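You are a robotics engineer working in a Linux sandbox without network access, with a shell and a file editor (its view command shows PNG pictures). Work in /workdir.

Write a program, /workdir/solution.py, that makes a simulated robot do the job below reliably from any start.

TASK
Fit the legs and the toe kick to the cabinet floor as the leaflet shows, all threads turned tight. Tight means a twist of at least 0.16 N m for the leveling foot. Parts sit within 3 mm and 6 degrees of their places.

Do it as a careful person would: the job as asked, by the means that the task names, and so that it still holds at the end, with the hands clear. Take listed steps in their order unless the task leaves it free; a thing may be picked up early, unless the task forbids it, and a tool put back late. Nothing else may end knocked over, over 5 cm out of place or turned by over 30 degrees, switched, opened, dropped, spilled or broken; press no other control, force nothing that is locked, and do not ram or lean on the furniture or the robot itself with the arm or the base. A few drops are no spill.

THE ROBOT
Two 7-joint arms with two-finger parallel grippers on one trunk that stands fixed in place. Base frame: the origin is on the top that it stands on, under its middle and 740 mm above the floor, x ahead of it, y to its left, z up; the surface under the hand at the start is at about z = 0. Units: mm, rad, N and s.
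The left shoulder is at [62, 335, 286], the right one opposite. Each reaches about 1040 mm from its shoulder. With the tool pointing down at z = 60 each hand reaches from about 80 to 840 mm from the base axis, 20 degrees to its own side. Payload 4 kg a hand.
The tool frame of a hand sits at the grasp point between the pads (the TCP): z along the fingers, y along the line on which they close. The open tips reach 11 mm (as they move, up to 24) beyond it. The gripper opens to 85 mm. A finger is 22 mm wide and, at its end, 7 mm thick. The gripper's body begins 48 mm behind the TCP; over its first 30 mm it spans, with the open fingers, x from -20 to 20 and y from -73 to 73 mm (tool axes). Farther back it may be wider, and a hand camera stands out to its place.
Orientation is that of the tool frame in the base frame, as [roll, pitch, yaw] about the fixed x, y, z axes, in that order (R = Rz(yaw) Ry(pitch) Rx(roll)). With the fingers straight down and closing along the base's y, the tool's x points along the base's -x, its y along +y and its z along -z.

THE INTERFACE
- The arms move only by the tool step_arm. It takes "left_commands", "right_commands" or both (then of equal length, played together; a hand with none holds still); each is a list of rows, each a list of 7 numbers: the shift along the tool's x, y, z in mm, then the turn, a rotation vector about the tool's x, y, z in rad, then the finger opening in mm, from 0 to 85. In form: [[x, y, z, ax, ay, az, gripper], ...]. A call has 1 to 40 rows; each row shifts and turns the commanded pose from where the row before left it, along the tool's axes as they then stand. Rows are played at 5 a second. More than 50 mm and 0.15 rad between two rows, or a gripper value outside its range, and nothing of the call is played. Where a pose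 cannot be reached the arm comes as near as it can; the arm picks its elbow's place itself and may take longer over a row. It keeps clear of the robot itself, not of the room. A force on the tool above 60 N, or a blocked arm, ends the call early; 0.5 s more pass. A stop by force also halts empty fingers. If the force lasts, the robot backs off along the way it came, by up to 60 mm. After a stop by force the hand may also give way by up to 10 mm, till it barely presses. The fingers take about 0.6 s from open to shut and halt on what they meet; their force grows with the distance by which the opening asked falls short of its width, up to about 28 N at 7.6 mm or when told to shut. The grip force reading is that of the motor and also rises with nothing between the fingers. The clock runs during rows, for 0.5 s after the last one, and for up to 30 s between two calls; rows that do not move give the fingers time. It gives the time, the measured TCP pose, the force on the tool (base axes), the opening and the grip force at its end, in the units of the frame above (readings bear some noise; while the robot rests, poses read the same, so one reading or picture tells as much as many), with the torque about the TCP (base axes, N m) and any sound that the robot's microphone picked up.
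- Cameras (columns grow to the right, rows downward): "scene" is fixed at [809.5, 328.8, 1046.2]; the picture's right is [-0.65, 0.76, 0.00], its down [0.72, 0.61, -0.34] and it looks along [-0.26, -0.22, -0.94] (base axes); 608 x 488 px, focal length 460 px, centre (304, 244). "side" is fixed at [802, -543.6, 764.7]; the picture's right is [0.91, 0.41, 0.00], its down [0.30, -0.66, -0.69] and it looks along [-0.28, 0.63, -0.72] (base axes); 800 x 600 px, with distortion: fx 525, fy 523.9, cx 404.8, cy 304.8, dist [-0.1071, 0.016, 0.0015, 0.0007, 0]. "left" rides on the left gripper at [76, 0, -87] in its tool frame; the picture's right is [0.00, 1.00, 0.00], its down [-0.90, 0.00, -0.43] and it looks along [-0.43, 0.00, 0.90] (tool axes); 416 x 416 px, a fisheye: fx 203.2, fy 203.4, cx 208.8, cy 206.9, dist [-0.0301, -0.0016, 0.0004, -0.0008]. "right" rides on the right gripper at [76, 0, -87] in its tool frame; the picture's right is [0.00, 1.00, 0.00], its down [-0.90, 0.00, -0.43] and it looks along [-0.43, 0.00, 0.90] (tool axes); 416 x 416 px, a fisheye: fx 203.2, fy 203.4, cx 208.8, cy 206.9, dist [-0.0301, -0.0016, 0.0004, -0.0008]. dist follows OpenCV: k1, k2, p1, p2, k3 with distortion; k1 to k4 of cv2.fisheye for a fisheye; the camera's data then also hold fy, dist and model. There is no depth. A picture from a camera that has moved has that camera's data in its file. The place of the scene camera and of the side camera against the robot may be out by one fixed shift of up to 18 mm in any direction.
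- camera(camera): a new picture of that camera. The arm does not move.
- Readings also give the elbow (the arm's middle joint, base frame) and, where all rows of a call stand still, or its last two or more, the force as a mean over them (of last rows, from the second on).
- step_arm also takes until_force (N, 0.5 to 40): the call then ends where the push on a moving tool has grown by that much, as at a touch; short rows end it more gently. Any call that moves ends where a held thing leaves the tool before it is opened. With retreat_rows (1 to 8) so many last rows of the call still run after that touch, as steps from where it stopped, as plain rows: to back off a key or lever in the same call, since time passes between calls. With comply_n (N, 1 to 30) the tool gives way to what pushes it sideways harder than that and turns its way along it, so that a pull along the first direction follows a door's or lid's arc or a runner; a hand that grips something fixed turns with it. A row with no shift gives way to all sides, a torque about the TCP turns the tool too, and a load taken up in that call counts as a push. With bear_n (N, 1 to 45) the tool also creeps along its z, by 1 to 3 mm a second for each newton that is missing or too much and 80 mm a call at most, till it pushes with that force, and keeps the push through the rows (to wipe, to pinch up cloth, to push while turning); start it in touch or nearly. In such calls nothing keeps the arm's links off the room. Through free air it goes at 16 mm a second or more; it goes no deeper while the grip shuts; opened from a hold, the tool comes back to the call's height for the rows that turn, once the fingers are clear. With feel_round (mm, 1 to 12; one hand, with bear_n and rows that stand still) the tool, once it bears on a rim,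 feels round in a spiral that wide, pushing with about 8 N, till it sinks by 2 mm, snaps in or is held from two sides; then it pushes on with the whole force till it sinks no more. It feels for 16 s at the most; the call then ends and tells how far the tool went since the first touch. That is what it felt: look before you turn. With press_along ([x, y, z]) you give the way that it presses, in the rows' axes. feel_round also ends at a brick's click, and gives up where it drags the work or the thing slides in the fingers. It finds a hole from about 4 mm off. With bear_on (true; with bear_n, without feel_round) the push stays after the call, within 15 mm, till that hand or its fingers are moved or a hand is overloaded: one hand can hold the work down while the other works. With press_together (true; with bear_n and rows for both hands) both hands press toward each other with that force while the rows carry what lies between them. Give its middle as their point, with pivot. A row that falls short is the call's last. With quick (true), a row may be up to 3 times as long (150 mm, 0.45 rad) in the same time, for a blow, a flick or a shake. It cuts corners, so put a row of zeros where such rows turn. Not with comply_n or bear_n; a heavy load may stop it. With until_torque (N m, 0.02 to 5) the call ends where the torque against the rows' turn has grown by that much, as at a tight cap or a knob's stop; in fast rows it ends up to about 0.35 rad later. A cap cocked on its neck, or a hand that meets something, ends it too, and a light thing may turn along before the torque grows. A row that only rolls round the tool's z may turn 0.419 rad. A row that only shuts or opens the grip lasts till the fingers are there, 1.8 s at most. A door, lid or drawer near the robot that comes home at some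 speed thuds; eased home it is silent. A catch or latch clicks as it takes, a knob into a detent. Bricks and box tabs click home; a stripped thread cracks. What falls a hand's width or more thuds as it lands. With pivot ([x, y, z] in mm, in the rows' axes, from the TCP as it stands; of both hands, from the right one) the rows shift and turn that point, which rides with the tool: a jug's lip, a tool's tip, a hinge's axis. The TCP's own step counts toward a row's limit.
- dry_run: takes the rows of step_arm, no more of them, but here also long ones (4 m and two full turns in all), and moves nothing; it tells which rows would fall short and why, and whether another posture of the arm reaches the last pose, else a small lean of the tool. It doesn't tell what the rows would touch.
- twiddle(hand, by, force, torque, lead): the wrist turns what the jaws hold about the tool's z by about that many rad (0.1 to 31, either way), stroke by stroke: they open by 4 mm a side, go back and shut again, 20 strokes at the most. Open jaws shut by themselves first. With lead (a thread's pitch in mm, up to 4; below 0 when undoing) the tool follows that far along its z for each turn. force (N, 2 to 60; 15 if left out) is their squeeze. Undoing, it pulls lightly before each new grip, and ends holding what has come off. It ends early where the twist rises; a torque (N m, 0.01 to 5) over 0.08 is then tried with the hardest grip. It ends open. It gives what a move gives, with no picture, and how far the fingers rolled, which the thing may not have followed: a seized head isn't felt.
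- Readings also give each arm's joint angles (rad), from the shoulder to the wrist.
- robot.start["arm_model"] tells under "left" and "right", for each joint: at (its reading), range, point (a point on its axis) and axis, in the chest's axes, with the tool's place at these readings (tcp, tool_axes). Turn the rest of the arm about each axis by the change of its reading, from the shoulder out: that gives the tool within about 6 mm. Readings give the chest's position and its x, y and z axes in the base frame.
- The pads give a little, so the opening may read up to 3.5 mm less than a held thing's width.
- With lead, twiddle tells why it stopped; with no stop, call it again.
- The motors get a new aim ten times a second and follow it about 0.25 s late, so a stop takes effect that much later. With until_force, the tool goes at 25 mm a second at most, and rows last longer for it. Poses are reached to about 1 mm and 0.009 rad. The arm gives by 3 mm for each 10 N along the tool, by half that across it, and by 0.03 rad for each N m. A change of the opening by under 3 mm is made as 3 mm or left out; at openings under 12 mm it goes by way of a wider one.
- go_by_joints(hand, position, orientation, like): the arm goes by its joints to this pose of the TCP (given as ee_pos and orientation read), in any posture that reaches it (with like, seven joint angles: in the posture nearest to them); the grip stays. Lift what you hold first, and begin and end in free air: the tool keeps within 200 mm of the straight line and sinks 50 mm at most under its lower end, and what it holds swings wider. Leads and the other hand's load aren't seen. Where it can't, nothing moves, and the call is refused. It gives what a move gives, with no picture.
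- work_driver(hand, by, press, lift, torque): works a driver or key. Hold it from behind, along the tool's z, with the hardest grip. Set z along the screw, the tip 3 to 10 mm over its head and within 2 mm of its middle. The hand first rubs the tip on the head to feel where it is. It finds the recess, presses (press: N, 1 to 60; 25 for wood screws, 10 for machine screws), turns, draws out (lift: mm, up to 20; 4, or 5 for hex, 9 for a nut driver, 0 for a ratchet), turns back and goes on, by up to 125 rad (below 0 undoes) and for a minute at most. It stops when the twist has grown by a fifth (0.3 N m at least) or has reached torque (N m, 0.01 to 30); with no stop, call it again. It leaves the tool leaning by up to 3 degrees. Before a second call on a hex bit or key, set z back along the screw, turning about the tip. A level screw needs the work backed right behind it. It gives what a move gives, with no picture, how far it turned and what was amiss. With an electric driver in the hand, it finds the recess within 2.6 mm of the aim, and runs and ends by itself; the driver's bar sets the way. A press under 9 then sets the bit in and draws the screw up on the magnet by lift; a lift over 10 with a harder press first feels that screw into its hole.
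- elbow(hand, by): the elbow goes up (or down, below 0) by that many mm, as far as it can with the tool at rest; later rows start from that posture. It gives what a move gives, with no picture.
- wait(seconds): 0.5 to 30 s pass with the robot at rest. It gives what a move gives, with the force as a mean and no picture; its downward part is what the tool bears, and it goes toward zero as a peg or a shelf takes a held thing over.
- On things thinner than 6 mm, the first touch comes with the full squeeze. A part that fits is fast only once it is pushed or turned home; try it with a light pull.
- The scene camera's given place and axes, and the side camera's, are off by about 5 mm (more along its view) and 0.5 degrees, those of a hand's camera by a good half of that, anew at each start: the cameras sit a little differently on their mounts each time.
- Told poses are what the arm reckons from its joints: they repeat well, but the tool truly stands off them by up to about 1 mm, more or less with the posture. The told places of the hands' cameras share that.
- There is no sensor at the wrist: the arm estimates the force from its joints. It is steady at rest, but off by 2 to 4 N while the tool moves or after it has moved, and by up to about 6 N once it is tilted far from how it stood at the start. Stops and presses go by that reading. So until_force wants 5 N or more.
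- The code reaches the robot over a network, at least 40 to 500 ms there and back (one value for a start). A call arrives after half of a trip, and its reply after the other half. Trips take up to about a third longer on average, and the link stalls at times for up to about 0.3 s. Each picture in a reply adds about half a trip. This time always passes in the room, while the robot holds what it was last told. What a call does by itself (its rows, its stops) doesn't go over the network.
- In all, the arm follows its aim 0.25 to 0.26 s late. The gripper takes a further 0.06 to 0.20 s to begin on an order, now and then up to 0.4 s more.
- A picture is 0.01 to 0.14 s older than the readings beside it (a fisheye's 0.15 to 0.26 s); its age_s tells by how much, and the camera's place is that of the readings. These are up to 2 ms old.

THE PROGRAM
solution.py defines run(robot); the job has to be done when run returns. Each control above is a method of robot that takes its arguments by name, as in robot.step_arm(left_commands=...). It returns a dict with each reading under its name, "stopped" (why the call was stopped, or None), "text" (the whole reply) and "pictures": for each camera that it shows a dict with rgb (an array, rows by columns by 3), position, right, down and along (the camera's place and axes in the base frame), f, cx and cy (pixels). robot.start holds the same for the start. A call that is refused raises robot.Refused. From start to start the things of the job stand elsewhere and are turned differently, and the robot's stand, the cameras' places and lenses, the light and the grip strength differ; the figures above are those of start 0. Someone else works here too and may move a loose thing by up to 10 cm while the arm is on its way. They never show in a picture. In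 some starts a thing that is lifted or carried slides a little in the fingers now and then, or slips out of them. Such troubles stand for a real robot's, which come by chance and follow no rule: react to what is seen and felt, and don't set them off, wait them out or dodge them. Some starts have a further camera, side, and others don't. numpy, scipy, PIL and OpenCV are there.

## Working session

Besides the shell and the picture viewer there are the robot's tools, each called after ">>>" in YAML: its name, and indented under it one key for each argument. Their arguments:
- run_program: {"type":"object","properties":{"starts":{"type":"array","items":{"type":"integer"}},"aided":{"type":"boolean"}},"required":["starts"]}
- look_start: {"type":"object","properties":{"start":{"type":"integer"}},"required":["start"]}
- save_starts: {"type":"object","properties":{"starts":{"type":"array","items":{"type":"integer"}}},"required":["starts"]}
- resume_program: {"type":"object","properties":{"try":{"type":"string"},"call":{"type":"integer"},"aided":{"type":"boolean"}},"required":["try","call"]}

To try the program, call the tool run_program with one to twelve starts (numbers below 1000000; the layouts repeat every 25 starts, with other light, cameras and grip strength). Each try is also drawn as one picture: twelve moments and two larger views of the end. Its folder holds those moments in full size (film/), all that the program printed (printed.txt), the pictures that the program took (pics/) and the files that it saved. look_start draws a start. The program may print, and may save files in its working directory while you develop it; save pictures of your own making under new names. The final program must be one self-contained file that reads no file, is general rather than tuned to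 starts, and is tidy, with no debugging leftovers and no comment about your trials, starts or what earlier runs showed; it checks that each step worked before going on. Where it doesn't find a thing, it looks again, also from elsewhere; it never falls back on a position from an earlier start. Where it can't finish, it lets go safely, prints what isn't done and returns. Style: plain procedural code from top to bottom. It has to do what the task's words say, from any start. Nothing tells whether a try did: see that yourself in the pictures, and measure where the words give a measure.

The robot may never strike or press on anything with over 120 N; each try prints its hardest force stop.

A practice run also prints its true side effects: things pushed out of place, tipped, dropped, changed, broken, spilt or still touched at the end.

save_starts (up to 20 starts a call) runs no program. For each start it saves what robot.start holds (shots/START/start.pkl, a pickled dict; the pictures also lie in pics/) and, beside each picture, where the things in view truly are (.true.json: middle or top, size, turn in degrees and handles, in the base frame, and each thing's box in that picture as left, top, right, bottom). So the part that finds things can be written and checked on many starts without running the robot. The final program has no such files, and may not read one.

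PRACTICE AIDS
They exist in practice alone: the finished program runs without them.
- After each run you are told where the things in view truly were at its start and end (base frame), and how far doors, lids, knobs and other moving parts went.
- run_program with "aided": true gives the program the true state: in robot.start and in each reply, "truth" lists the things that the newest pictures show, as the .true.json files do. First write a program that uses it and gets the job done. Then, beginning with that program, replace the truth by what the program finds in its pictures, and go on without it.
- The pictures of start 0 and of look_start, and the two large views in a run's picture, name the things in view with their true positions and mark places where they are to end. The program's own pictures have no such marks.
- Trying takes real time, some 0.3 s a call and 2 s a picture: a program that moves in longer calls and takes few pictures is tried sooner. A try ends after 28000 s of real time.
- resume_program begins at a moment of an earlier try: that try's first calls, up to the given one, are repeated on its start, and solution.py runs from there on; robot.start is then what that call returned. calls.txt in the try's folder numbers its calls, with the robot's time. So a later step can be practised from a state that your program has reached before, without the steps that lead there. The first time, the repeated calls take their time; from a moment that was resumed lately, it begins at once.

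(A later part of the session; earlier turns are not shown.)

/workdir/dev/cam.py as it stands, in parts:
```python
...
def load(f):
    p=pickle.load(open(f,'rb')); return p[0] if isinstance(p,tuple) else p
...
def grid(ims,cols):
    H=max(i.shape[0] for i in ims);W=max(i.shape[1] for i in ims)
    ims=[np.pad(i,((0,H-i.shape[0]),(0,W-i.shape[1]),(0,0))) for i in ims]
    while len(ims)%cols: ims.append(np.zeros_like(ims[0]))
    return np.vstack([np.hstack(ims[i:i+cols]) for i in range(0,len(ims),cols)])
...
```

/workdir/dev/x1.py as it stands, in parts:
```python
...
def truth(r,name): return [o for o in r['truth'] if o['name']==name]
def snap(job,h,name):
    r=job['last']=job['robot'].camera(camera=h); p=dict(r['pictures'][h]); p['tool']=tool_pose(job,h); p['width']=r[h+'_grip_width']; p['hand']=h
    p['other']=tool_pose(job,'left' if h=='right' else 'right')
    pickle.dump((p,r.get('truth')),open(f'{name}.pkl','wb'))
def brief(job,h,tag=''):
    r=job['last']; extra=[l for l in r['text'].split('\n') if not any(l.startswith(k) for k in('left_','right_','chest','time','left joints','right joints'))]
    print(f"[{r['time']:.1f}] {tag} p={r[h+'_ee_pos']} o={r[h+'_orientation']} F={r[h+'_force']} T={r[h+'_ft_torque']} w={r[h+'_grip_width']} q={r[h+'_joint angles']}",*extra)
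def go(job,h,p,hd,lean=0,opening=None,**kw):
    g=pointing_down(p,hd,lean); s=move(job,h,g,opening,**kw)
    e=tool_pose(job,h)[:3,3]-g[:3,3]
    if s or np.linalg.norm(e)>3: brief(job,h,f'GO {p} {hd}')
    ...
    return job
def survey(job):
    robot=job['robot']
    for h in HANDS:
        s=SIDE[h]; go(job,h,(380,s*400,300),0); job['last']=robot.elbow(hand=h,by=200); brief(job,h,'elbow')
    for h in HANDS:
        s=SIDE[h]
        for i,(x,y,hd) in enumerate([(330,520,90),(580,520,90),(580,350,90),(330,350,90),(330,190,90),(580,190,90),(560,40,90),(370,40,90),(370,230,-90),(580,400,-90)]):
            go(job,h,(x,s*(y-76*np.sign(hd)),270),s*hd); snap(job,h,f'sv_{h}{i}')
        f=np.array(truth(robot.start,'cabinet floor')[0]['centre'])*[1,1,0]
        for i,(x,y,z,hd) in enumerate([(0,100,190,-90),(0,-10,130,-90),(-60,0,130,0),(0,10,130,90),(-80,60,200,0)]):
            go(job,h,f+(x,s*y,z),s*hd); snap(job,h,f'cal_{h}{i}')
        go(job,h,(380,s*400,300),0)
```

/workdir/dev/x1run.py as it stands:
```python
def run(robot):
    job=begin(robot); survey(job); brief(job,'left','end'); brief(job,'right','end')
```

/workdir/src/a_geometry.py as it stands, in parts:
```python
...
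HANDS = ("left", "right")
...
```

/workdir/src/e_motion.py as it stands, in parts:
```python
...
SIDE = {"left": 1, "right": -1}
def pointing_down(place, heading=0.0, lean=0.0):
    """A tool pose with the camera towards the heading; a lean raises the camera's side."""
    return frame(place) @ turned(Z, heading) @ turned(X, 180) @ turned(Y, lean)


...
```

>>> run_program:
  starts: [26,28,44,49,39,46]
  aided: true

```text
start 26: the program crashed; ended at 16 s after 6 calls; force stops 0; side effects: none; picture: runs/011_start26/film.png
truly, at the start (base frame, mm): cabinet floor middle [495.0, -43.0, 23.0], turned 91.0 degrees; leg tube middle [649.0, -337.0, 45.0], turned 153.0 degrees; leg tube middle [676.0, -230.0, 45.0], turned -59.0 degrees; leg tube middle [465.0, -365.0, 49.0], turned 90.0 degrees; leg tube middle [329.0, -394.0, 16.0], turned 96.0 degrees; toe kick ring middle [598.0, 390.0, 44.0], turned 90.0 degrees; toe kick ring middle [513.0, 390.0, 44.0], turned 90.0 degrees; toe kick board middle [385.0, 295.0, 77.0], turned 90.0 degrees; leveling foot middle [661.0, 210.0, 26.0], turned -167.0 degrees; leveling foot middle [527.0, 470.0, 21.0], turned -2.0 degrees; leveling foot middle [320.0, 247.0, 18.0], turned 73.0 degrees; leveling foot middle [515.0, 305.0, 27.0], turned 90.0 degrees; foot rack middle [500.0, 305.0, 26.0], turned 90.0 degrees; cabinet leg leaflet middle [203.0, -50.0, 133.0], turned 89.0 degrees; leg stand middle [510.0, -320.0, 10.0], turned 90.0 degrees
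truly, at the end (base frame, mm): cabinet floor middle [495.0, -43.0, 23.0], turned 91.0 degrees; leg tube middle [649.0, -337.0, 45.0], turned 153.0 degrees; leg tube middle [676.0, -230.0, 45.0], turned -59.0 degrees; leg tube middle [465.0, -365.0, 49.0], turned 90.0 degrees; leg tube middle [329.0, -394.0, 16.0], turned 96.0 degrees; toe kick ring middle [598.0, 390.0, 44.0], turned 90.0 degrees; toe kick ring middle [513.0, 390.0, 44.0], turned 90.0 degrees; toe kick board middle [385.0, 295.0, 77.0], turned 90.0 degrees; leveling foot middle [661.0, 210.0, 26.0], turned -167.0 degrees; leveling foot middle [527.0, 470.0, 21.0], turned -2.0 degrees; leveling foot middle [320.0, 247.0, 18.0], turned 73.0 degrees; leveling foot middle [515.0, 305.0, 27.0], turned 90.0 degrees; leg stand middle [510.0, -320.0, 10.0], turned 90.0 degrees; foot rack middle [500.0, 305.0, 26.0], turned 90.0 degrees; cabinet leg leaflet middle [203.0, -50.0, 133.0], turned 89.0 degrees
[6.3] elbow p=[380.0, 399.9, 300.4] o=[-3.141, -0.001, -0.004] F=[-2.4, 1.2, -2.2] T=[-0.18, -0.57, -0.07] w=85.0 q=[-0.759, 0.096, -0.588, 1.799, 0.056, 1.262, 0.161] left hand out of reach, approached as far as the arm can: row 1
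[12.7] elbow p=[380.7, -399.8, 300.2] o=[-3.138, 0.002, 0.003] F=[0.6, 4.1, -0.8] T=[-0.7, 0.09, 0.12] w=85.0 q=[-0.246, 0.072, -0.026, 1.81, -0.002, 1.264, 0.223] right hand out of reach, approached as far as the arm can: row 1
Traceback (most recent call last):
  File "solution.py", line 371, in run
    job=begin(robot); survey(job); brief(job,'left','end'); brief(job,'right','end')
                      ~~~~~~^^^^^
  File "solution.py", line 365, in survey
    go(job,h,(x,s*(y-76*np.sign(hd)),270),s*hd); snap(job,h,f'sv_{h}{i}')
                                                 ~~~~^^^^^^^^^^^^^^^^^^^^
  File "solution.py", line 345, in snap
    r=job['last']=job['robot'].camera(camera=h); p=dict(r['pictures'][h]); p['tool']=tool_pose(job,h); p['width']=r[h+'_grip_width']; p['hand']=h
                                                                                     ~~~~~~~~~^^^^^^^
  File "solution.py", line 243, in tool_pose
    pose = frame(job["last"][hand + "_ee_pos"])
                 ~~~~~~~~~~~^^^^^^^^^^^^^^^^^^
KeyError: 'left_ee_pos'

start 28: the program crashed; ended at 17 s after 6 calls; force stops 0; side effects: none; picture: runs/011_start28/film.png
truly, at the start (base frame, mm): cabinet floor middle [519.0, -45.0, 23.0], turned 90.0 degrees; leg tube middle [355.0, -313.0, 45.0], turned -60.0 degrees; leg tube middle [653.0, -328.0, 45.0], turned -78.0 degrees; leg tube middle [465.0, -365.0, 49.0], turned 90.0 degrees; leg tube middle [604.0, -487.0, 45.0], turned 141.0 degrees; toe kick ring middle [597.0, 390.0, 44.0], turned 90.0 degrees; toe kick ring middle [512.0, 390.0, 44.0], turned 90.0 degrees; toe kick board middle [385.0, 295.0, 77.0], turned 90.0 degrees; leveling foot middle [307.0, 337.0, 24.0], turned 83.0 degrees; leveling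 foot middle [600.0, 305.0, 27.0], turned 90.0 degrees; leveling foot middle [218.0, 272.0, 21.0], turned -136.0 degrees; leveling foot middle [515.0, 305.0, 27.0], turned 90.0 degrees; cabinet leg leaflet middle [205.0, -36.0, 133.0], turned 92.0 degrees; foot rack middle [500.0, 305.0, 26.0], turned 90.0 degrees; leg stand middle [510.0, -320.0, 10.0], turned 90.0 degrees
truly, at the end (base frame, mm): cabinet floor middle [519.0, -45.0, 23.0], turned 90.0 degrees; leg tube middle [355.0, -313.0, 45.0], turned -60.0 degrees; leg tube middle [653.0, -328.0, 45.0], turned -78.0 degrees; leg tube middle [465.0, -365.0, 49.0], turned 90.0 degrees; leg tube middle [604.0, -487.0, 45.0], turned 141.0 degrees; toe kick ring middle [597.0, 390.0, 44.0], turned 90.0 degrees; toe kick ring middle [512.0, 390.0, 44.0], turned 90.0 degrees; toe kick board middle [385.0, 295.0, 77.0], turned 90.0 degrees; leveling foot middle [307.0, 337.0, 24.0], turned 83.0 degrees; leveling foot middle [600.0, 305.0, 27.0], turned 90.0 degrees; leveling foot middle [218.0, 272.0, 21.0], turned -136.0 degrees; leveling foot middle [515.0, 305.0, 27.0], turned 90.0 degrees; leg stand middle [510.0, -320.0, 10.0], turned 90.0 degrees; foot rack middle [500.0, 305.0, 26.0], turned 90.0 degrees
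[6.6] elbow p=[380.2, 399.3, 298.6] o=[3.14, 0.0, 0.0] F=[-2.0, -0.7, 0.2] T=[0.05, -0.23, -0.13] w=85.3 q=[-0.749, 0.099, -0.579, 1.801, 0.056, 1.258, 0.154] left hand out of reach, approached as far as the arm can: row 1
[13.2] elbow p=[379.5, -400.0, 301.4] o=[-3.14, -0.002, 0.0] F=[1.8, -1.2, 1.2] T=[0.02, 0.37, -0.1] w=85.3 q=[-0.264, 0.066, -0.044, 1.812, 0.0, 1.264, 0.22] right hand out of reach, approached as far as the arm can: row 1
Traceback (most recent call last):
  File "solution.py", line 371, in run
    job=begin(robot); survey(job); brief(job,'left','end'); brief(job,'right','end')
                      ~~~~~~^^^^^
  File "solution.py", line 365, in survey
    go(job,h,(x,s*(y-76*np.sign(hd)),270),s*hd); snap(job,h,f'sv_{h}{i}')
                                                 ~~~~^^^^^^^^^^^^^^^^^^^^
  File "solution.py", line 345, in snap
    r=job['last']=job['robot'].camera(camera=h); p=dict(r['pictures'][h]); p['tool']=tool_pose(job,h); p['width']=r[h+'_grip_width']; p['hand']=h
                                                                                     ~~~~~~~~~^^^^^^^
  File "solution.py", line 243, in tool_pose
    pose = frame(job["last"][hand + "_ee_pos"])
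                 ~~~~~~~~~~~^^^^^^^^^^^^^^^^^^
KeyError: 'left_ee_pos'

start 44: the program crashed; ended at 18 s after 6 calls; force stops 0; side effects: none; picture: runs/011_start44/film.png
truly, at the start (base frame, mm): cabinet floor middle [500.0, 19.0, 23.0], turned 90.0 degrees; leg tube middle [252.0, -237.0, 45.0], turned 158.0 degrees; leg tube middle [277.0, -333.0, 45.0], turned -17.0 degrees; leg tube middle [465.0, -315.0, 49.0], turned 90.0 degrees; leg tube middle [655.0, -233.0, 45.0], turned -37.0 degrees; toe kick ring middle [598.0, 440.0, 44.0], turned 90.0 degrees; toe kick ring middle [513.0, 440.0, 44.0], turned 90.0 degrees; toe kick board middle [385.0, 345.0, 77.0], turned 90.0 degrees; leveling foot middle [508.0, 564.0, 21.0], turned -52.0 degrees; leveling foot middle [689.0, 380.0, 24.0], turned -87.0 degrees; leveling foot middle [307.0, 286.0, 24.0], turned -100.0 degrees; leveling foot middle [515.0, 355.0, 27.0], turned 90.0 degrees; foot rack middle [500.0, 355.0, 26.0], turned 90.0 degrees; leg stand middle [510.0, -270.0, 10.0], turned 90.0 degrees; cabinet leg leaflet middle [182.0, 46.0, 133.0], turned 92.0 degrees
truly, at the end (base frame, mm): cabinet floor middle [500.0, 19.0, 23.0], turned 90.0 degrees; leg tube middle [252.0, -237.0, 45.0], turned 158.0 degrees; leg tube middle [277.0, -333.0, 45.0], turned -17.0 degrees; leg tube middle [465.0, -315.0, 49.0], turned 90.0 degrees; leg tube middle [655.0, -233.0, 45.0], turned -37.0 degrees; toe kick ring middle [598.0, 440.0, 44.0], turned 90.0 degrees; toe kick ring middle [513.0, 440.0, 44.0], turned 90.0 degrees; toe kick board middle [385.0, 345.0, 77.0], turned 90.0 degrees; leveling foot middle [508.0, 564.0, 21.0], turned -52.0 degrees; leveling foot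 middle [689.0, 380.0, 24.0], turned -87.0 degrees; leveling foot middle [307.0, 286.0, 24.0], turned -100.0 degrees; leveling foot middle [515.0, 355.0, 27.0], turned 90.0 degrees; foot rack middle [500.0, 355.0, 26.0], turned 90.0 degrees; leg stand middle [510.0, -270.0, 10.0], turned 90.0 degrees
[6.7] elbow p=[380.1, 400.0, 300.6] o=[-3.138, 0.0, -0.005] F=[1.2, -1.5, 0.0] T=[0.21, 0.09, -0.11] w=85.1 q=[1.749, -0.117, 1.902, 1.841, 0.119, 1.264, 0.124] left hand out of reach, approached as far as the arm can: row 1
[13.5] elbow p=[379.6, -399.6, 300.5] o=[3.14, -0.002, -0.005] F=[-1.4, 0.8, -0.3] T=[0.14, -0.29, -0.2] w=85.1 q=[-0.005, 0.059, 0.227, 1.822, -0.014, 1.258, 0.232] right hand out of reach, approached as far as the arm can: row 1
Traceback (most recent call last):
  File "solution.py", line 371, in run
    job=begin(robot); survey(job); brief(job,'left','end'); brief(job,'right','end')
                      ~~~~~~^^^^^
  File "solution.py", line 365, in survey
    go(job,h,(x,s*(y-76*np.sign(hd)),270),s*hd); snap(job,h,f'sv_{h}{i}')
                                                 ~~~~^^^^^^^^^^^^^^^^^^^^
  File "solution.py", line 345, in snap
    r=job['last']=job['robot'].camera(camera=h); p=dict(r['pictures'][h]); p['tool']=tool_pose(job,h); p['width']=r[h+'_grip_width']; p['hand']=h
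                                                                                     ~~~~~~~~~^^^^^^^
  File "solution.py", line 243, in tool_pose
    pose = frame(job["last"][hand + "_ee_pos"])
                 ~~~~~~~~~~~^^^^^^^^^^^^^^^^^^
KeyError: 'left_ee_pos'

start 49: the program crashed; ended at 17 s after 6 calls; force stops 0; side effects: none; picture: runs/011_start49/film.png
truly, at the start (base frame, mm): cabinet floor middle [482.0, 12.0, 23.0], turned 85.0 degrees; leg tube middle [255.0, -394.0, 45.0], turned 120.0 degrees; leg tube middle [589.0, -268.0, 45.0], turned -160.0 degrees; leg tube middle [415.0, -315.0, 49.0], turned 90.0 degrees; leg tube middle [463.0, -477.0, 45.0], turned -178.0 degrees; toe kick ring middle [548.0, 440.0, 44.0], turned 90.0 degrees; toe kick ring middle [463.0, 440.0, 44.0], turned 90.0 degrees; toe kick board middle [335.0, 345.0, 77.0], turned 90.0 degrees; leveling foot middle [550.0, 270.0, 27.0], turned 90.0 degrees; leveling foot middle [442.0, 551.0, 21.0], turned -169.0 degrees; leveling foot middle [179.0, 293.0, 21.0], turned -24.0 degrees; leveling foot middle [465.0, 355.0, 27.0], turned 90.0 degrees; foot rack middle [450.0, 355.0, 26.0], turned 90.0 degrees; cabinet leg leaflet middle [169.0, -2.0, 133.0], turned 93.0 degrees; leg stand middle [460.0, -270.0, 10.0], turned 90.0 degrees
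truly, at the end (base frame, mm): cabinet floor middle [482.0, 12.0, 23.0], turned 85.0 degrees; leg tube middle [255.0, -394.0, 45.0], turned 120.0 degrees; leg tube middle [589.0, -268.0, 45.0], turned -160.0 degrees; leg tube middle [415.0, -315.0, 49.0], turned 90.0 degrees; leg tube middle [463.0, -477.0, 45.0], turned -178.0 degrees; toe kick ring middle [548.0, 440.0, 44.0], turned 90.0 degrees; toe kick ring middle [463.0, 440.0, 44.0], turned 90.0 degrees; toe kick board middle [335.0, 345.0, 77.0], turned 90.0 degrees; leveling foot middle [550.0, 270.0, 27.0], turned 90.0 degrees; leveling foot middle [442.0, 551.0, 21.0], turned -169.0 degrees; leveling foot middle [179.0, 293.0, 21.0], turned -24.0 degrees; leveling foot middle [465.0, 355.0, 27.0], turned 90.0 degrees; foot rack middle [450.0, 355.0, 26.0], turned 90.0 degrees; leg stand middle [460.0, -270.0, 10.0], turned 90.0 degrees
[6.6] elbow p=[380.4, 400.0, 301.3] o=[3.141, 0.002, 0.0] F=[-0.1, 0.6, -0.3] T=[-0.05, -0.01, 0.01] w=85.3 q=[1.721, -0.134, 1.854, 1.838, 0.136, 1.271, 0.096] left hand out of reach, approached as far as the arm can: row 1
[13.3] elbow p=[379.9, -399.6, 299.4] o=[3.14, 0.003, -0.003] F=[1.3, 1.2, -0.6] T=[-0.16, 0.23, -0.01] w=85.3 q=[0.241, 0.063, 0.492, 1.827, -0.028, 1.262, 0.255] right hand out of reach, approached as far as the arm can: row 1
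Traceback (most recent call last):
  File "solution.py", line 371, in run
    job=begin(robot); survey(job); brief(job,'left','end'); brief(job,'right','end')
                      ~~~~~~^^^^^
  File "solution.py", line 365, in survey
    go(job,h,(x,s*(y-76*np.sign(hd)),270),s*hd); snap(job,h,f'sv_{h}{i}')
                                                 ~~~~^^^^^^^^^^^^^^^^^^^^
  File "solution.py", line 345, in snap
    r=job['last']=job['robot'].camera(camera=h); p=dict(r['pictures'][h]); p['tool']=tool_pose(job,h); p['width']=r[h+'_grip_width']; p['hand']=h
                                                                                     ~~~~~~~~~^^^^^^^
  File "solution.py", line 243, in tool_pose
    pose = frame(job["last"][hand + "_ee_pos"])
                 ~~~~~~~~~~~^^^^^^^^^^^^^^^^^^
KeyError: 'left_ee_pos'

start 39: the program crashed; ended at 16 s after 6 calls; force stops 0; side effects: none; picture: runs/011_start39/film.png
truly, at the start (base frame, mm): cabinet floor middle [510.0, -20.0, 23.0], turned 90.0 degrees; leg tube middle [637.0, -306.0, 45.0], turned 11.0 degrees; leg tube middle [676.0, -224.0, 45.0], turned 80.0 degrees; leg tube middle [461.0, -343.0, 49.0], turned 94.0 degrees; leg tube middle [679.0, 16.0, 45.0], turned 13.0 degrees; toe kick ring middle [597.0, 390.0, 44.0], turned 90.0 degrees; toe kick ring middle [512.0, 390.0, 44.0], turned 90.0 degrees; toe kick board middle [385.0, 295.0, 77.0], turned 90.0 degrees; leveling foot middle [541.0, 519.0, 21.0], turned -162.0 degrees; leveling foot middle [600.0, 305.0, 27.0], turned 90.0 degrees; leveling foot middle [315.0, 249.0, 24.0], turned -96.0 degrees; leveling foot middle [515.0, 305.0, 27.0], turned 90.0 degrees; leg stand middle [503.0, -295.0, 10.0], turned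 94.0 degrees; cabinet leg leaflet middle [199.0, -48.0, 133.0], turned 80.0 degrees; foot rack middle [500.0, 305.0, 26.0], turned 90.0 degrees
truly, at the end (base frame, mm): cabinet floor middle [510.0, -20.0, 23.0], turned 90.0 degrees; leg tube middle [637.0, -306.0, 45.0], turned 11.0 degrees; leg tube middle [676.0, -224.0, 45.0], turned 80.0 degrees; leg tube middle [461.0, -343.0, 49.0], turned 94.0 degrees; leg tube middle [679.0, 16.0, 45.0], turned 13.0 degrees; toe kick ring middle [597.0, 390.0, 44.0], turned 90.0 degrees; toe kick ring middle [512.0, 390.0, 44.0], turned 90.0 degrees; toe kick board middle [385.0, 295.0, 77.0], turned 90.0 degrees; leveling foot middle [541.0, 519.0, 21.0], turned -162.0 degrees; leveling foot middle [600.0, 305.0, 27.0], turned 90.0 degrees; leveling foot middle [315.0, 249.0, 24.0], turned -96.0 degrees; leveling foot middle [515.0, 305.0, 27.0], turned 90.0 degrees; leg stand middle [503.0, -295.0, 10.0], turned 94.0 degrees; foot rack middle [500.0, 305.0, 26.0], turned 90.0 degrees; cabinet leg leaflet middle [199.0, -48.0, 133.0], turned 80.0 degrees
[6.4] elbow p=[380.6, 399.6, 300.0] o=[3.14, 0.0, -0.005] F=[0.3, -0.1, 1.9] T=[0.05, -0.03, 0.04] w=85.3 q=[-0.239, 0.07, -0.023, 1.812, 0.0, 1.26, 0.222] left hand out of reach, approached as far as the arm can: row 1
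[12.8] elbow p=[380.5, -399.9, 299.2] o=[-3.14, 0.002, 0.002] F=[-0.6, -0.8, -2.0] T=[-0.07, -0.25, 0.05] w=85.3 q=[-0.386, 0.077, -0.178, 1.81, 0.012, 1.26, 0.206] right hand out of reach, approached as far as the arm can: row 1
Traceback (most recent call last):
  File "solution.py", line 371, in run
    job=begin(robot); survey(job); brief(job,'left','end'); brief(job,'right','end')
                      ~~~~~~^^^^^
  File "solution.py", line 365, in survey
    go(job,h,(x,s*(y-76*np.sign(hd)),270),s*hd); snap(job,h,f'sv_{h}{i}')
                                                 ~~~~^^^^^^^^^^^^^^^^^^^^
  File "solution.py", line 345, in snap
    r=job['last']=job['robot'].camera(camera=h); p=dict(r['pictures'][h]); p['tool']=tool_pose(job,h); p['width']=r[h+'_grip_width']; p['hand']=h
                                                                                     ~~~~~~~~~^^^^^^^
  File "solution.py", line 243, in tool_pose
    pose = frame(job["last"][hand + "_ee_pos"])
                 ~~~~~~~~~~~^^^^^^^^^^^^^^^^^^
KeyError: 'left_ee_pos'

start 46: the program crashed; ended at 16 s after 6 calls; force stops 0; side effects: none; picture: runs/011_start46/film.png
truly, at the start (base frame, mm): cabinet floor middle [478.0, -34.0, 23.0], turned 89.0 degrees; leg tube middle [659.0, -274.0, 45.0], turned -116.0 degrees; leg tube middle [688.0, 31.0, 45.0], turned 44.0 degrees; leg tube middle [465.0, -365.0, 49.0], turned 90.0 degrees; leg tube middle [655.0, -119.0, 45.0], turned -96.0 degrees; toe kick ring middle [597.0, 390.0, 44.0], turned 90.0 degrees; toe kick ring middle [512.0, 390.0, 44.0], turned 90.0 degrees; toe kick board middle [385.0, 295.0, 77.0], turned 90.0 degrees; leveling foot middle [608.0, 519.0, 21.0], turned 174.0 degrees; leveling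 foot middle [600.0, 305.0, 27.0], turned 90.0 degrees; leveling foot middle [675.0, 321.0, 21.0], turned -111.0 degrees; leveling foot middle [515.0, 305.0, 27.0], turned 90.0 degrees; foot rack middle [500.0, 305.0, 26.0], turned 90.0 degrees; cabinet leg leaflet middle [186.0, -58.0, 133.0], turned 91.0 degrees; leg stand middle [510.0, -320.0, 10.0], turned 90.0 degrees
truly, at the end (base frame, mm): cabinet floor middle [478.0, -34.0, 23.0], turned 89.0 degrees; leg tube middle [659.0, -274.0, 45.0], turned -116.0 degrees; leg tube middle [688.0, 31.0, 45.0], turned 44.0 degrees; leg tube middle [465.0, -365.0, 49.0], turned 90.0 degrees; leg tube middle [655.0, -119.0, 45.0], turned -96.0 degrees; toe kick ring middle [597.0, 390.0, 44.0], turned 90.0 degrees; toe kick ring middle [512.0, 390.0, 44.0], turned 90.0 degrees; toe kick board middle [385.0, 295.0, 77.0], turned 90.0 degrees; leveling foot middle [608.0, 519.0, 21.0], turned 174.0 degrees; leveling foot middle [600.0, 305.0, 27.0], turned 90.0 degrees; leveling foot middle [675.0, 321.0, 21.0], turned -111.0 degrees; leveling foot middle [515.0, 305.0, 27.0], turned 90.0 degrees; leg stand middle [510.0, -320.0, 10.0], turned 90.0 degrees; foot rack middle [500.0, 305.0, 26.0], turned 90.0 degrees; cabinet leg leaflet middle [186.0, -58.0, 133.0], turned 91.0 degrees
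[6.2] elbow p=[379.8, 399.6, 298.9] o=[3.14, 0.0, 0.002] F=[0.3, -1.8, -0.9] T=[0.23, 0.09, -0.05] w=85.1 q=[-0.709, 0.094, -0.532, 1.803, 0.049, 1.258, 0.161] left hand out of reach, approached as far as the arm can: row 1
[12.5] elbow p=[380.1, -399.9, 299.5] o=[-3.14, -0.003, 0.0] F=[-0.3, 1.9, -0.8] T=[-0.06, 0.05, -0.14] w=85.1 q=[-0.415, 0.073, -0.208, 1.812, 0.012, 1.255, 0.204] right hand out of reach, approached as far as the arm can: row 1
Traceback (most recent call last):
  File "solution.py", line 371, in run
    job=begin(robot); survey(job); brief(job,'left','end'); brief(job,'right','end')
                      ~~~~~~^^^^^
  File "solution.py", line 365, in survey
    go(job,h,(x,s*(y-76*np.sign(hd)),270),s*hd); snap(job,h,f'sv_{h}{i}')
                                                 ~~~~^^^^^^^^^^^^^^^^^^^^
  File "solution.py", line 345, in snap
    r=job['last']=job['robot'].camera(camera=h); p=dict(r['pictures'][h]); p['tool']=tool_pose(job,h); p['width']=r[h+'_grip_width']; p['hand']=h
                                                                                     ~~~~~~~~~^^^^^^^
  File "solution.py", line 243, in tool_pose
    pose = frame(job["last"][hand + "_ee_pos"])
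                 ~~~~~~~~~~~^^^^^^^^^^^^^^^^^^
KeyError: 'left_ee_pos'
```

```bash
cd /workdir; python3 - <<'E'
s=open('dev/x1.py').read()
s=s.replace("r=job['last']=job['robot'].camera","r=job['robot'].camera").replace("r[h+'_grip_width']; p['hand']","job['last'][h+'_grip_width']; p['hand']")
a=s.index('def survey')
s=s[:a]+'''def reset(job,h):
    g=pointing_down((480,SIDE[h]*420,290)); 
    job['last']=job['robot'].go_by_joints(hand=h,position=g[:3,3].tolist(),orientation=Rotation.from_matrix(g[:3,:3]).as_euler('xyz').tolist(),like=[0,0.5,0,1.4,0,1.25,0]); brief(job,h,'reset')
def survey(job):
    robot=job['robot']
    for h in HANDS:
        go(job,h,(480,SIDE[h]*420,290),0); reset(job,h)
    for h in HANDS:
        s=SIDE[h]
        for i,(x,y,hd) in enumerate([(590,500,90),(380,500,90),(440,290,90),(620,290,90),(590,120,90),(400,130,90),(350,-10,90),(540,-20,90),(390,210,-90),(560,440,-90)]):
            go(job,h,(x,s*y,270),s*hd); snap(job,h,f'sv_{h}{i}')
        f=np.array(truth(robot.start,'cabinet floor')[0]['centre'])*[1,1,0]
        for i,(x,y,z,hd) in enumerate([(0,100,190,-90),(0,-10,130,-90),(-60,0,130,0),(0,10,130,90),(-80,60,200,0)]):
            go(job,h,f+(x,s*y,z),s*hd); snap(job,h,f'cal_{h}{i}')
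        go(job,h,(480,s*420,290),0)
'''
open('dev/x1.py','w').write(s)
E
cat src/a_geometry.py src/b_things.py src/e_motion.py dev/x1.py dev/x1run.py > solution.py; rm -rf runs/011_*
```

```text
(no output)
```

>>> run_program:
  starts: [26]
  aided: true

```text
start 26: the program ran to its end; ended at 99 s after 66 calls; force stops 0; side effects: none; picture: runs/012_start26/film.png
truly, at the start (base frame, mm): cabinet floor middle [495.0, -43.0, 23.0], turned 91.0 degrees; leg tube middle [649.0, -337.0, 45.0], turned 153.0 degrees; leg tube middle [676.0, -230.0, 45.0], turned -59.0 degrees; leg tube middle [465.0, -365.0, 49.0], turned 90.0 degrees; leg tube middle [329.0, -394.0, 16.0], turned 96.0 degrees; toe kick ring middle [598.0, 390.0, 44.0], turned 90.0 degrees; toe kick ring middle [513.0, 390.0, 44.0], turned 90.0 degrees; toe kick board middle [385.0, 295.0, 77.0], turned 90.0 degrees; leveling foot middle [661.0, 210.0, 26.0], turned -167.0 degrees; leveling foot middle [527.0, 470.0, 21.0], turned -2.0 degrees; leveling foot middle [320.0, 247.0, 18.0], turned 73.0 degrees; leveling foot middle [515.0, 305.0, 27.0], turned 90.0 degrees; foot rack middle [500.0, 305.0, 26.0], turned 90.0 degrees; cabinet leg leaflet middle [203.0, -50.0, 133.0], turned 89.0 degrees; leg stand middle [510.0, -320.0, 10.0], turned 90.0 degrees
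truly, at the end (base frame, mm): cabinet floor middle [495.0, -43.0, 23.0], turned 91.0 degrees; leg tube middle [649.0, -337.0, 45.0], turned 153.0 degrees; leg tube middle [676.0, -230.0, 45.0], turned -59.0 degrees; leg tube middle [465.0, -365.0, 49.0], turned 90.0 degrees; leg tube middle [329.0, -394.0, 16.0], turned 96.0 degrees; toe kick ring middle [598.0, 390.0, 44.0], turned 90.0 degrees; toe kick ring middle [513.0, 390.0, 44.0], turned 90.0 degrees; toe kick board middle [385.0, 295.0, 77.0], turned 90.0 degrees; leveling foot middle [661.0, 210.0, 26.0], turned -167.0 degrees; leveling foot middle [527.0, 470.0, 21.0], turned -2.0 degrees; leveling foot middle [320.0, 247.0, 18.0], turned 73.0 degrees; leveling foot middle [515.0, 305.0, 27.0], turned 90.0 degrees; foot rack middle [500.0, 305.0, 26.0], turned 90.0 degrees; leg stand middle [510.0, -320.0, 10.0], turned 90.0 degrees
[7.5] reset p=[479.4, 420.2, 290.2] o=[3.14, 0.003, 0.0] F=[-0.6, 1.4, -1.0] T=[-0.25, 0.06, 0.0] w=85.0 q=[-0.194, 0.309, 0.028, 1.543, -0.009, 1.293, 0.225]
[13.9] reset p=[479.7, -420.0, 290.0] o=[-3.138, 0.002, 0.002] F=[-1.0, 4.9, -0.2] T=[-0.78, -0.1, -0.01] w=85.0 q=[-0.195, 0.309, 0.028, 1.543, -0.012, 1.292, 0.227]
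[99.2] end p=[479.5, 419.6, 291.2] o=[3.14, 0.0, -0.002] F=[-0.8, 1.3, -1.3] T=[-0.2, -0.24, -0.13] w=85.0 q=[-0.019, 0.307, 0.267, 1.55, -0.084, 1.297, 0.298]
[99.2] end p=[481.2, -420.5, 290.8] o=[3.14, 0.005, 0.0] F=[-0.4, 4.2, -1.3] T=[-0.73, 0.02, -0.04] w=85.0 q=[-0.014, 0.314, 0.272, 1.541, -0.084, 1.302, 0.297]
```

>>> run_program:
  starts: [28,44,49,39,46,29]
  aided: true

```text
start 28: the program ran to its end; ended at 111 s after 66 calls; force stops 0; side effects: none; picture: runs/013_start28/film.png
truly, at the start (base frame, mm): cabinet floor middle [519.0, -45.0, 23.0], turned 90.0 degrees; leg tube middle [355.0, -313.0, 45.0], turned -60.0 degrees; leg tube middle [653.0, -328.0, 45.0], turned -78.0 degrees; leg tube middle [465.0, -365.0, 49.0], turned 90.0 degrees; leg tube middle [604.0, -487.0, 45.0], turned 141.0 degrees; toe kick ring middle [597.0, 390.0, 44.0], turned 90.0 degrees; toe kick ring middle [512.0, 390.0, 44.0], turned 90.0 degrees; toe kick board middle [385.0, 295.0, 77.0], turned 90.0 degrees; leveling foot middle [307.0, 337.0, 24.0], turned 83.0 degrees; leveling foot middle [600.0, 305.0, 27.0], turned 90.0 degrees; leveling foot middle [218.0, 272.0, 21.0], turned -136.0 degrees; leveling foot middle [515.0, 305.0, 27.0], turned 90.0 degrees; cabinet leg leaflet middle [205.0, -36.0, 133.0], turned 92.0 degrees; foot rack middle [500.0, 305.0, 26.0], turned 90.0 degrees; leg stand middle [510.0, -320.0, 10.0], turned 90.0 degrees
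truly, at the end (base frame, mm): cabinet floor middle [519.0, -45.0, 23.0], turned 90.0 degrees; leg tube middle [355.0, -313.0, 45.0], turned -60.0 degrees; leg tube middle [653.0, -328.0, 45.0], turned -78.0 degrees; leg tube middle [465.0, -365.0, 49.0], turned 90.0 degrees; leg tube middle [604.0, -487.0, 45.0], turned 141.0 degrees; toe kick ring middle [597.0, 390.0, 44.0], turned 90.0 degrees; toe kick ring middle [512.0, 390.0, 44.0], turned 90.0 degrees; toe kick board middle [385.0, 295.0, 77.0], turned 90.0 degrees; leveling foot middle [307.0, 337.0, 24.0], turned 83.0 degrees; leveling foot middle [600.0, 305.0, 27.0], turned 90.0 degrees; leveling foot middle [218.0, 272.0, 21.0], turned -136.0 degrees; leveling foot middle [515.0, 305.0, 27.0], turned 90.0 degrees; foot rack middle [500.0, 305.0, 26.0], turned 90.0 degrees; leg stand middle [510.0, -320.0, 10.0], turned 90.0 degrees
[7.7] reset p=[480.1, 420.3, 289.6] o=[-3.14, -0.004, 0.002] F=[-0.7, -1.3, 0.2] T=[0.2, -0.01, -0.17] w=85.3 q=[-0.197, 0.305, 0.023, 1.548, -0.005, 1.285, 0.218]
[14.3] reset p=[480.1, -419.8, 289.8] o=[3.141, 0.0, -0.002] F=[0.0, -0.2, 0.5] T=[-0.09, -0.05, -0.04] w=85.3 q=[-0.195, 0.309, 0.026, 1.545, -0.009, 1.29, 0.222]
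[110.6] end p=[478.5, 419.9, 290.8] o=[-3.142, 0.003, 0.0] F=[0.2, -0.7, -0.3] T=[0.12, 0.13, 0.02] w=85.3 q=[-0.042, 0.305, 0.236, 1.55, -0.072, 1.297, 0.286]
[110.6] end p=[481.5, -420.9, 288.8] o=[-3.136, 0.0, 0.0] F=[1.3, -0.7, 1.3] T=[-0.03, 0.02, -0.1] w=85.3 q=[-0.035, 0.314, 0.255, 1.548, -0.086, 1.293, 0.3]

start 44: the program ran to its end; ended at 124 s after 66 calls; force stops 0; side effects: none; picture: runs/013_start44/film.png
truly, at the start (base frame, mm): cabinet floor middle [500.0, 19.0, 23.0], turned 90.0 degrees; leg tube middle [252.0, -237.0, 45.0], turned 158.0 degrees; leg tube middle [277.0, -333.0, 45.0], turned -17.0 degrees; leg tube middle [465.0, -315.0, 49.0], turned 90.0 degrees; leg tube middle [655.0, -233.0, 45.0], turned -37.0 degrees; toe kick ring middle [598.0, 440.0, 44.0], turned 90.0 degrees; toe kick ring middle [513.0, 440.0, 44.0], turned 90.0 degrees; toe kick board middle [385.0, 345.0, 77.0], turned 90.0 degrees; leveling foot middle [508.0, 564.0, 21.0], turned -52.0 degrees; leveling foot middle [689.0, 380.0, 24.0], turned -87.0 degrees; leveling foot middle [307.0, 286.0, 24.0], turned -100.0 degrees; leveling foot middle [515.0, 355.0, 27.0], turned 90.0 degrees; foot rack middle [500.0, 355.0, 26.0], turned 90.0 degrees; leg stand middle [510.0, -270.0, 10.0], turned 90.0 degrees; cabinet leg leaflet middle [182.0, 46.0, 133.0], turned 92.0 degrees
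truly, at the end (base frame, mm): cabinet floor middle [500.0, 19.0, 23.0], turned 90.0 degrees; leg tube middle [252.0, -237.0, 45.0], turned 158.0 degrees; leg tube middle [277.0, -333.0, 45.0], turned -17.0 degrees; leg tube middle [465.0, -315.0, 49.0], turned 90.0 degrees; leg tube middle [655.0, -233.0, 45.0], turned -37.0 degrees; toe kick ring middle [598.0, 440.0, 44.0], turned 90.0 degrees; toe kick ring middle [513.0, 440.0, 44.0], turned 90.0 degrees; toe kick board middle [385.0, 345.0, 77.0], turned 90.0 degrees; leveling foot middle [508.0, 564.0, 21.0], turned -52.0 degrees; leveling foot middle [689.0, 380.0, 24.0], turned -87.0 degrees; leveling foot middle [307.0, 286.0, 24.0], turned -100.0 degrees; leveling foot middle [515.0, 355.0, 27.0], turned 90.0 degrees; foot rack middle [500.0, 355.0, 26.0], turned 90.0 degrees; leg stand middle [510.0, -270.0, 10.0], turned 90.0 degrees
[12.7] reset p=[480.3, 419.5, 289.2] o=[3.141, 0.002, -0.002] F=[2.7, -0.7, 1.3] T=[-0.13, 0.39, 0.02] w=85.1 q=[-0.194, 0.311, 0.026, 1.543, -0.009, 1.292, 0.222]
[20.4] reset p=[479.5, -420.1, 290.5] o=[-3.14, 0.002, 0.0] F=[-1.5, 0.4, -0.3] T=[-0.01, -0.27, -0.22] w=85.1 q=[-0.182, 0.307, 0.047, 1.545, -0.016, 1.293, 0.23]
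[123.5] end p=[480.8, 419.9, 288.7] o=[3.14, 0.002, 0.0] F=[0.7, -1.9, -0.1] T=[0.17, 0.05, -0.06] w=85.1 q=[-0.017, 0.312, 0.271, 1.55, -0.087, 1.293, 0.3]
[123.5] end p=[478.9, -419.8, 290.0] o=[3.141, 0.004, 0.0] F=[0.7, 0.9, 0.1] T=[0.0, 0.19, -0.25] w=85.1 q=[-0.026, 0.307, 0.255, 1.552, -0.079, 1.295, 0.291]

start 49: the program ran to its end; ended at 119 s after 66 calls; force stops 0; side effects: none; picture: runs/013_start49/film.png
truly, at the start (base frame, mm): cabinet floor middle [482.0, 12.0, 23.0], turned 85.0 degrees; leg tube middle [255.0, -394.0, 45.0], turned 120.0 degrees; leg tube middle [589.0, -268.0, 45.0], turned -160.0 degrees; leg tube middle [415.0, -315.0, 49.0], turned 90.0 degrees; leg tube middle [463.0, -477.0, 45.0], turned -178.0 degrees; toe kick ring middle [548.0, 440.0, 44.0], turned 90.0 degrees; toe kick ring middle [463.0, 440.0, 44.0], turned 90.0 degrees; toe kick board middle [335.0, 345.0, 77.0], turned 90.0 degrees; leveling foot middle [550.0, 270.0, 27.0], turned 90.0 degrees; leveling foot middle [442.0, 551.0, 21.0], turned -169.0 degrees; leveling foot middle [179.0, 293.0, 21.0], turned -24.0 degrees; leveling foot middle [465.0, 355.0, 27.0], turned 90.0 degrees; foot rack middle [450.0, 355.0, 26.0], turned 90.0 degrees; cabinet leg leaflet middle [169.0, -2.0, 133.0], turned 93.0 degrees; leg stand middle [460.0, -270.0, 10.0], turned 90.0 degrees
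truly, at the end (base frame, mm): cabinet floor middle [482.0, 12.0, 23.0], turned 85.0 degrees; leg tube middle [255.0, -394.0, 45.0], turned 120.0 degrees; leg tube middle [589.0, -268.0, 45.0], turned -160.0 degrees; leg tube middle [415.0, -315.0, 49.0], turned 90.0 degrees; leg tube middle [463.0, -477.0, 45.0], turned -178.0 degrees; toe kick ring middle [548.0, 440.0, 44.0], turned 90.0 degrees; toe kick ring middle [463.0, 440.0, 44.0], turned 90.0 degrees; toe kick board middle [335.0, 345.0, 77.0], turned 90.0 degrees; leveling foot middle [550.0, 270.0, 27.0], turned 90.0 degrees; leveling foot middle [442.0, 551.0, 21.0], turned -169.0 degrees; leveling foot middle [179.0, 293.0, 21.0], turned -24.0 degrees; leveling foot middle [465.0, 355.0, 27.0], turned 90.0 degrees; foot rack middle [450.0, 355.0, 26.0], turned 90.0 degrees; leg stand middle [460.0, -270.0, 10.0], turned 90.0 degrees
[12.6] reset p=[479.8, 419.9, 290.5] o=[-3.14, 0.0, -0.004] F=[0.1, -0.4, -0.7] T=[0.04, -0.07, 0.05] w=85.3 q=[-0.178, 0.305, 0.049, 1.546, -0.014, 1.292, 0.23]
[20.8] reset p=[479.8, -420.0, 290.1] o=[3.14, 0.001, -0.002] F=[1.3, 1.2, 0.7] T=[-0.1, 0.22, -0.07] w=85.3 q=[-0.192, 0.307, 0.028, 1.545, -0.007, 1.292, 0.22]
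[118.8] end p=[479.1, 420.8, 289.6] o=[3.141, 0.002, 0.0] F=[-0.2, -1.3, 0.6] T=[0.21, -0.06, -0.04] w=85.3 q=[-0.014, 0.309, 0.278, 1.553, -0.087, 1.293, 0.304]
[118.8] end p=[479.7, -419.4, 290.3] o=[3.142, 0.0, 0.002] F=[1.0, 1.2, -0.4] T=[-0.15, 0.16, 0.03] w=85.3 q=[-0.007, 0.307, 0.283, 1.553, -0.089, 1.293, 0.304]

start 39: the program ran to its end; ended at 102 s after 66 calls; force stops 0; side effects: none; picture: runs/013_start39/film.png
truly, at the start (base frame, mm): cabinet floor middle [510.0, -20.0, 23.0], turned 90.0 degrees; leg tube middle [637.0, -306.0, 45.0], turned 11.0 degrees; leg tube middle [676.0, -224.0, 45.0], turned 80.0 degrees; leg tube middle [461.0, -343.0, 49.0], turned 94.0 degrees; leg tube middle [679.0, 16.0, 45.0], turned 13.0 degrees; toe kick ring middle [597.0, 390.0, 44.0], turned 90.0 degrees; toe kick ring middle [512.0, 390.0, 44.0], turned 90.0 degrees; toe kick board middle [385.0, 295.0, 77.0], turned 90.0 degrees; leveling foot middle [541.0, 519.0, 21.0], turned -162.0 degrees; leveling foot middle [600.0, 305.0, 27.0], turned 90.0 degrees; leveling foot middle [315.0, 249.0, 24.0], turned -96.0 degrees; leveling foot middle [515.0, 305.0, 27.0], turned 90.0 degrees; leg stand middle [503.0, -295.0, 10.0], turned 94.0 degrees; cabinet leg leaflet middle [199.0, -48.0, 133.0], turned 80.0 degrees; foot rack middle [500.0, 305.0, 26.0], turned 90.0 degrees
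truly, at the end (base frame, mm): cabinet floor middle [510.0, -20.0, 23.0], turned 90.0 degrees; leg tube middle [637.0, -306.0, 45.0], turned 11.0 degrees; leg tube middle [676.0, -224.0, 45.0], turned 80.0 degrees; leg tube middle [461.0, -343.0, 49.0], turned 94.0 degrees; leg tube middle [679.0, 16.0, 45.0], turned 13.0 degrees; toe kick ring middle [597.0, 390.0, 44.0], turned 90.0 degrees; toe kick ring middle [512.0, 390.0, 44.0], turned 90.0 degrees; toe kick board middle [385.0, 295.0, 77.0], turned 90.0 degrees; leveling foot middle [541.0, 519.0, 21.0], turned -162.0 degrees; leveling foot middle [600.0, 305.0, 27.0], turned 90.0 degrees; leveling foot middle [315.0, 249.0, 24.0], turned -96.0 degrees; leveling foot middle [515.0, 305.0, 27.0], turned 90.0 degrees; foot rack middle [500.0, 305.0, 26.0], turned 90.0 degrees; leg stand middle [503.0, -295.0, 10.0], turned 94.0 degrees
[6.5] reset p=[480.2, 420.3, 290.1] o=[3.138, 0.0, -0.005] F=[0.5, 0.3, 2.4] T=[0.19, 0.06, -0.05] w=85.3 q=[-0.178, 0.307, 0.052, 1.543, -0.019, 1.292, 0.239]
[13.1] reset p=[479.8, -420.1, 289.7] o=[-3.138, 0.0, 0.0] F=[0.8, -2.3, -2.5] T=[0.17, -0.03, 0.02] w=85.3 q=[-0.209, 0.309, 0.009, 1.545, -0.005, 1.29, 0.22]
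[101.9] end p=[478.2, 419.6, 291.1] o=[-3.14, 0.005, 0.002] F=[0.9, 0.3, 2.0] T=[-0.03, 0.08, 0.01] w=85.3 q=[-0.026, 0.305, 0.255, 1.552, -0.077, 1.299, 0.288]
[101.9] end p=[479.6, -420.1, 288.7] o=[-3.138, 0.003, -0.004] F=[0.0, -1.0, -1.5] T=[0.06, 0.02, 0.18] w=85.3 q=[-0.031, 0.311, 0.251, 1.552, -0.082, 1.295, 0.291]

start 46: the program ran to its end; ended at 95 s after 66 calls; force stops 0; side effects: none; picture: runs/013_start46/film.png
truly, at the start (base frame, mm): cabinet floor middle [478.0, -34.0, 23.0], turned 89.0 degrees; leg tube middle [659.0, -274.0, 45.0], turned -116.0 degrees; leg tube middle [688.0, 31.0, 45.0], turned 44.0 degrees; leg tube middle [465.0, -365.0, 49.0], turned 90.0 degrees; leg tube middle [655.0, -119.0, 45.0], turned -96.0 degrees; toe kick ring middle [597.0, 390.0, 44.0], turned 90.0 degrees; toe kick ring middle [512.0, 390.0, 44.0], turned 90.0 degrees; toe kick board middle [385.0, 295.0, 77.0], turned 90.0 degrees; leveling foot middle [608.0, 519.0, 21.0], turned 174.0 degrees; leveling foot middle [600.0, 305.0, 27.0], turned 90.0 degrees; leveling foot middle [675.0, 321.0, 21.0], turned -111.0 degrees; leveling foot middle [515.0, 305.0, 27.0], turned 90.0 degrees; foot rack middle [500.0, 305.0, 26.0], turned 90.0 degrees; cabinet leg leaflet middle [186.0, -58.0, 133.0], turned 91.0 degrees; leg stand middle [510.0, -320.0, 10.0], turned 90.0 degrees
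truly, at the end (base frame, mm): cabinet floor middle [478.0, -34.0, 23.0], turned 89.0 degrees; leg tube middle [659.0, -274.0, 45.0], turned -116.0 degrees; leg tube middle [688.0, 31.0, 45.0], turned 44.0 degrees; leg tube middle [465.0, -365.0, 49.0], turned 90.0 degrees; leg tube middle [655.0, -119.0, 45.0], turned -96.0 degrees; toe kick ring middle [597.0, 390.0, 44.0], turned 90.0 degrees; toe kick ring middle [512.0, 390.0, 44.0], turned 90.0 degrees; toe kick board middle [385.0, 295.0, 77.0], turned 90.0 degrees; leveling foot middle [608.0, 519.0, 21.0], turned 174.0 degrees; leveling foot middle [600.0, 305.0, 27.0], turned 90.0 degrees; leveling foot middle [675.0, 321.0, 21.0], turned -111.0 degrees; leveling foot middle [515.0, 305.0, 27.0], turned 90.0 degrees; foot rack middle [500.0, 305.0, 26.0], turned 90.0 degrees; leg stand middle [510.0, -320.0, 10.0], turned 90.0 degrees
[7.3] reset p=[479.5, 419.9, 289.8] o=[3.14, 0.001, 0.002] F=[0.1, -0.7, -1.2] T=[0.09, 0.06, 0.12] w=85.1 q=[-0.208, 0.309, 0.01, 1.545, -0.005, 1.292, 0.218]
[13.8] reset p=[479.9, -420.4, 290.3] o=[-3.14, 0.0, 0.002] F=[-1.6, 1.6, -0.6] T=[-0.19, -0.32, -0.17] w=85.1 q=[-0.199, 0.307, 0.023, 1.545, -0.009, 1.29, 0.225]
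[94.6] end p=[479.8, 420.2, 289.9] o=[-3.14, -0.002, 0.0] F=[-0.5, -1.5, -0.4] T=[0.03, 0.08, -0.12] w=85.1 q=[-0.016, 0.305, 0.271, 1.555, -0.082, 1.288, 0.295]
[94.6] end p=[481.9, -419.3, 289.1] o=[3.14, 0.005, 0.005] F=[-2.9, 2.5, -1.4] T=[-0.28, -0.28, -0.11] w=85.1 q=[-0.005, 0.318, 0.281, 1.543, -0.086, 1.299, 0.302]

start 29: the program ran to its end; ended at 99 s after 66 calls; force stops 0; side effects: none; picture: runs/013_start29/film.png
truly, at the start (base frame, mm): cabinet floor middle [527.0, -32.0, 23.0], turned 90.0 degrees; leg tube middle [495.0, -544.0, 45.0], turned 83.0 degrees; leg tube middle [641.0, -238.0, 45.0], turned -26.0 degrees; leg tube middle [465.0, -365.0, 49.0], turned 90.0 degrees; leg tube middle [400.0, -378.0, 45.0], turned -170.0 degrees; toe kick ring middle [597.0, 390.0, 44.0], turned 90.0 degrees; toe kick ring middle [512.0, 390.0, 44.0], turned 90.0 degrees; toe kick board middle [385.0, 295.0, 77.0], turned 90.0 degrees; leveling foot middle [662.0, 185.0, 26.0], turned -2.0 degrees; leveling foot middle [662.0, 272.0, 26.0], turned -162.0 degrees; leveling foot middle [263.0, 335.0, 21.0], turned -2.0 degrees; leveling foot middle [515.0, 305.0, 27.0], turned 90.0 degrees; foot rack middle [500.0, 305.0, 26.0], turned 90.0 degrees; cabinet leg leaflet middle [200.0, 10.0, 133.0], turned 87.0 degrees; leg stand middle [510.0, -320.0, 10.0], turned 90.0 degrees
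truly, at the end (base frame, mm): cabinet floor middle [527.0, -32.0, 23.0], turned 90.0 degrees; leg tube middle [495.0, -544.0, 45.0], turned 83.0 degrees; leg tube middle [641.0, -238.0, 45.0], turned -26.0 degrees; leg tube middle [465.0, -365.0, 49.0], turned 90.0 degrees; leg tube middle [400.0, -378.0, 45.0], turned -170.0 degrees; toe kick ring middle [597.0, 390.0, 44.0], turned 90.0 degrees; toe kick ring middle [512.0, 390.0, 44.0], turned 90.0 degrees; toe kick board middle [385.0, 295.0, 77.0], turned 90.0 degrees; leveling foot middle [662.0, 185.0, 26.0], turned -2.0 degrees; leveling foot middle [662.0, 272.0, 26.0], turned -162.0 degrees; leveling foot middle [263.0, 335.0, 21.0], turned -2.0 degrees; leveling foot middle [515.0, 305.0, 27.0], turned 90.0 degrees; foot rack middle [500.0, 305.0, 26.0], turned 90.0 degrees; leg stand middle [510.0, -320.0, 10.0], turned 90.0 degrees
[7.6] reset p=[480.3, 419.5, 289.6] o=[-3.14, -0.002, 0.003] F=[0.9, -1.7, -0.8] T=[0.23, 0.36, 0.04] w=85.2 q=[-0.199, 0.305, 0.017, 1.548, -0.003, 1.285, 0.213]
[13.8] reset p=[479.8, -419.8, 289.9] o=[-3.138, 0.002, 0.002] F=[-0.2, 0.7, 0.4] T=[-0.29, 0.07, 0.02] w=85.2 q=[-0.216, 0.311, -0.002, 1.541, -0.002, 1.293, 0.218]
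[99.1] end p=[481.3, 418.8, 291.1] o=[-3.14, 0.004, 0.0] F=[-0.8, -1.0, -1.2] T=[-0.01, -0.14, 0.12] w=85.2 q=[-0.044, 0.311, 0.229, 1.543, -0.07, 1.3, 0.279]
[99.1] end p=[479.5, -420.3, 290.4] o=[-3.142, 0.002, -0.001] F=[0.6, -1.1, -0.3] T=[0.08, 0.03, 0.06] w=85.2 q=[-0.059, 0.305, 0.213, 1.55, -0.066, 1.293, 0.279]
```

```bash
cd /workdir; python3 - <<'E'
import sys; sys.path.insert(0,'dev')
from cam import *
ims=[load(f'runs/012_start26/sv_{h}{i}.pkl')['rgb'][:330,:,::-1] for h in('left','right') for i in range(10)]
cv2.imwrite('v.png',grid(ims,5))
E
```

```text
(no output)
```

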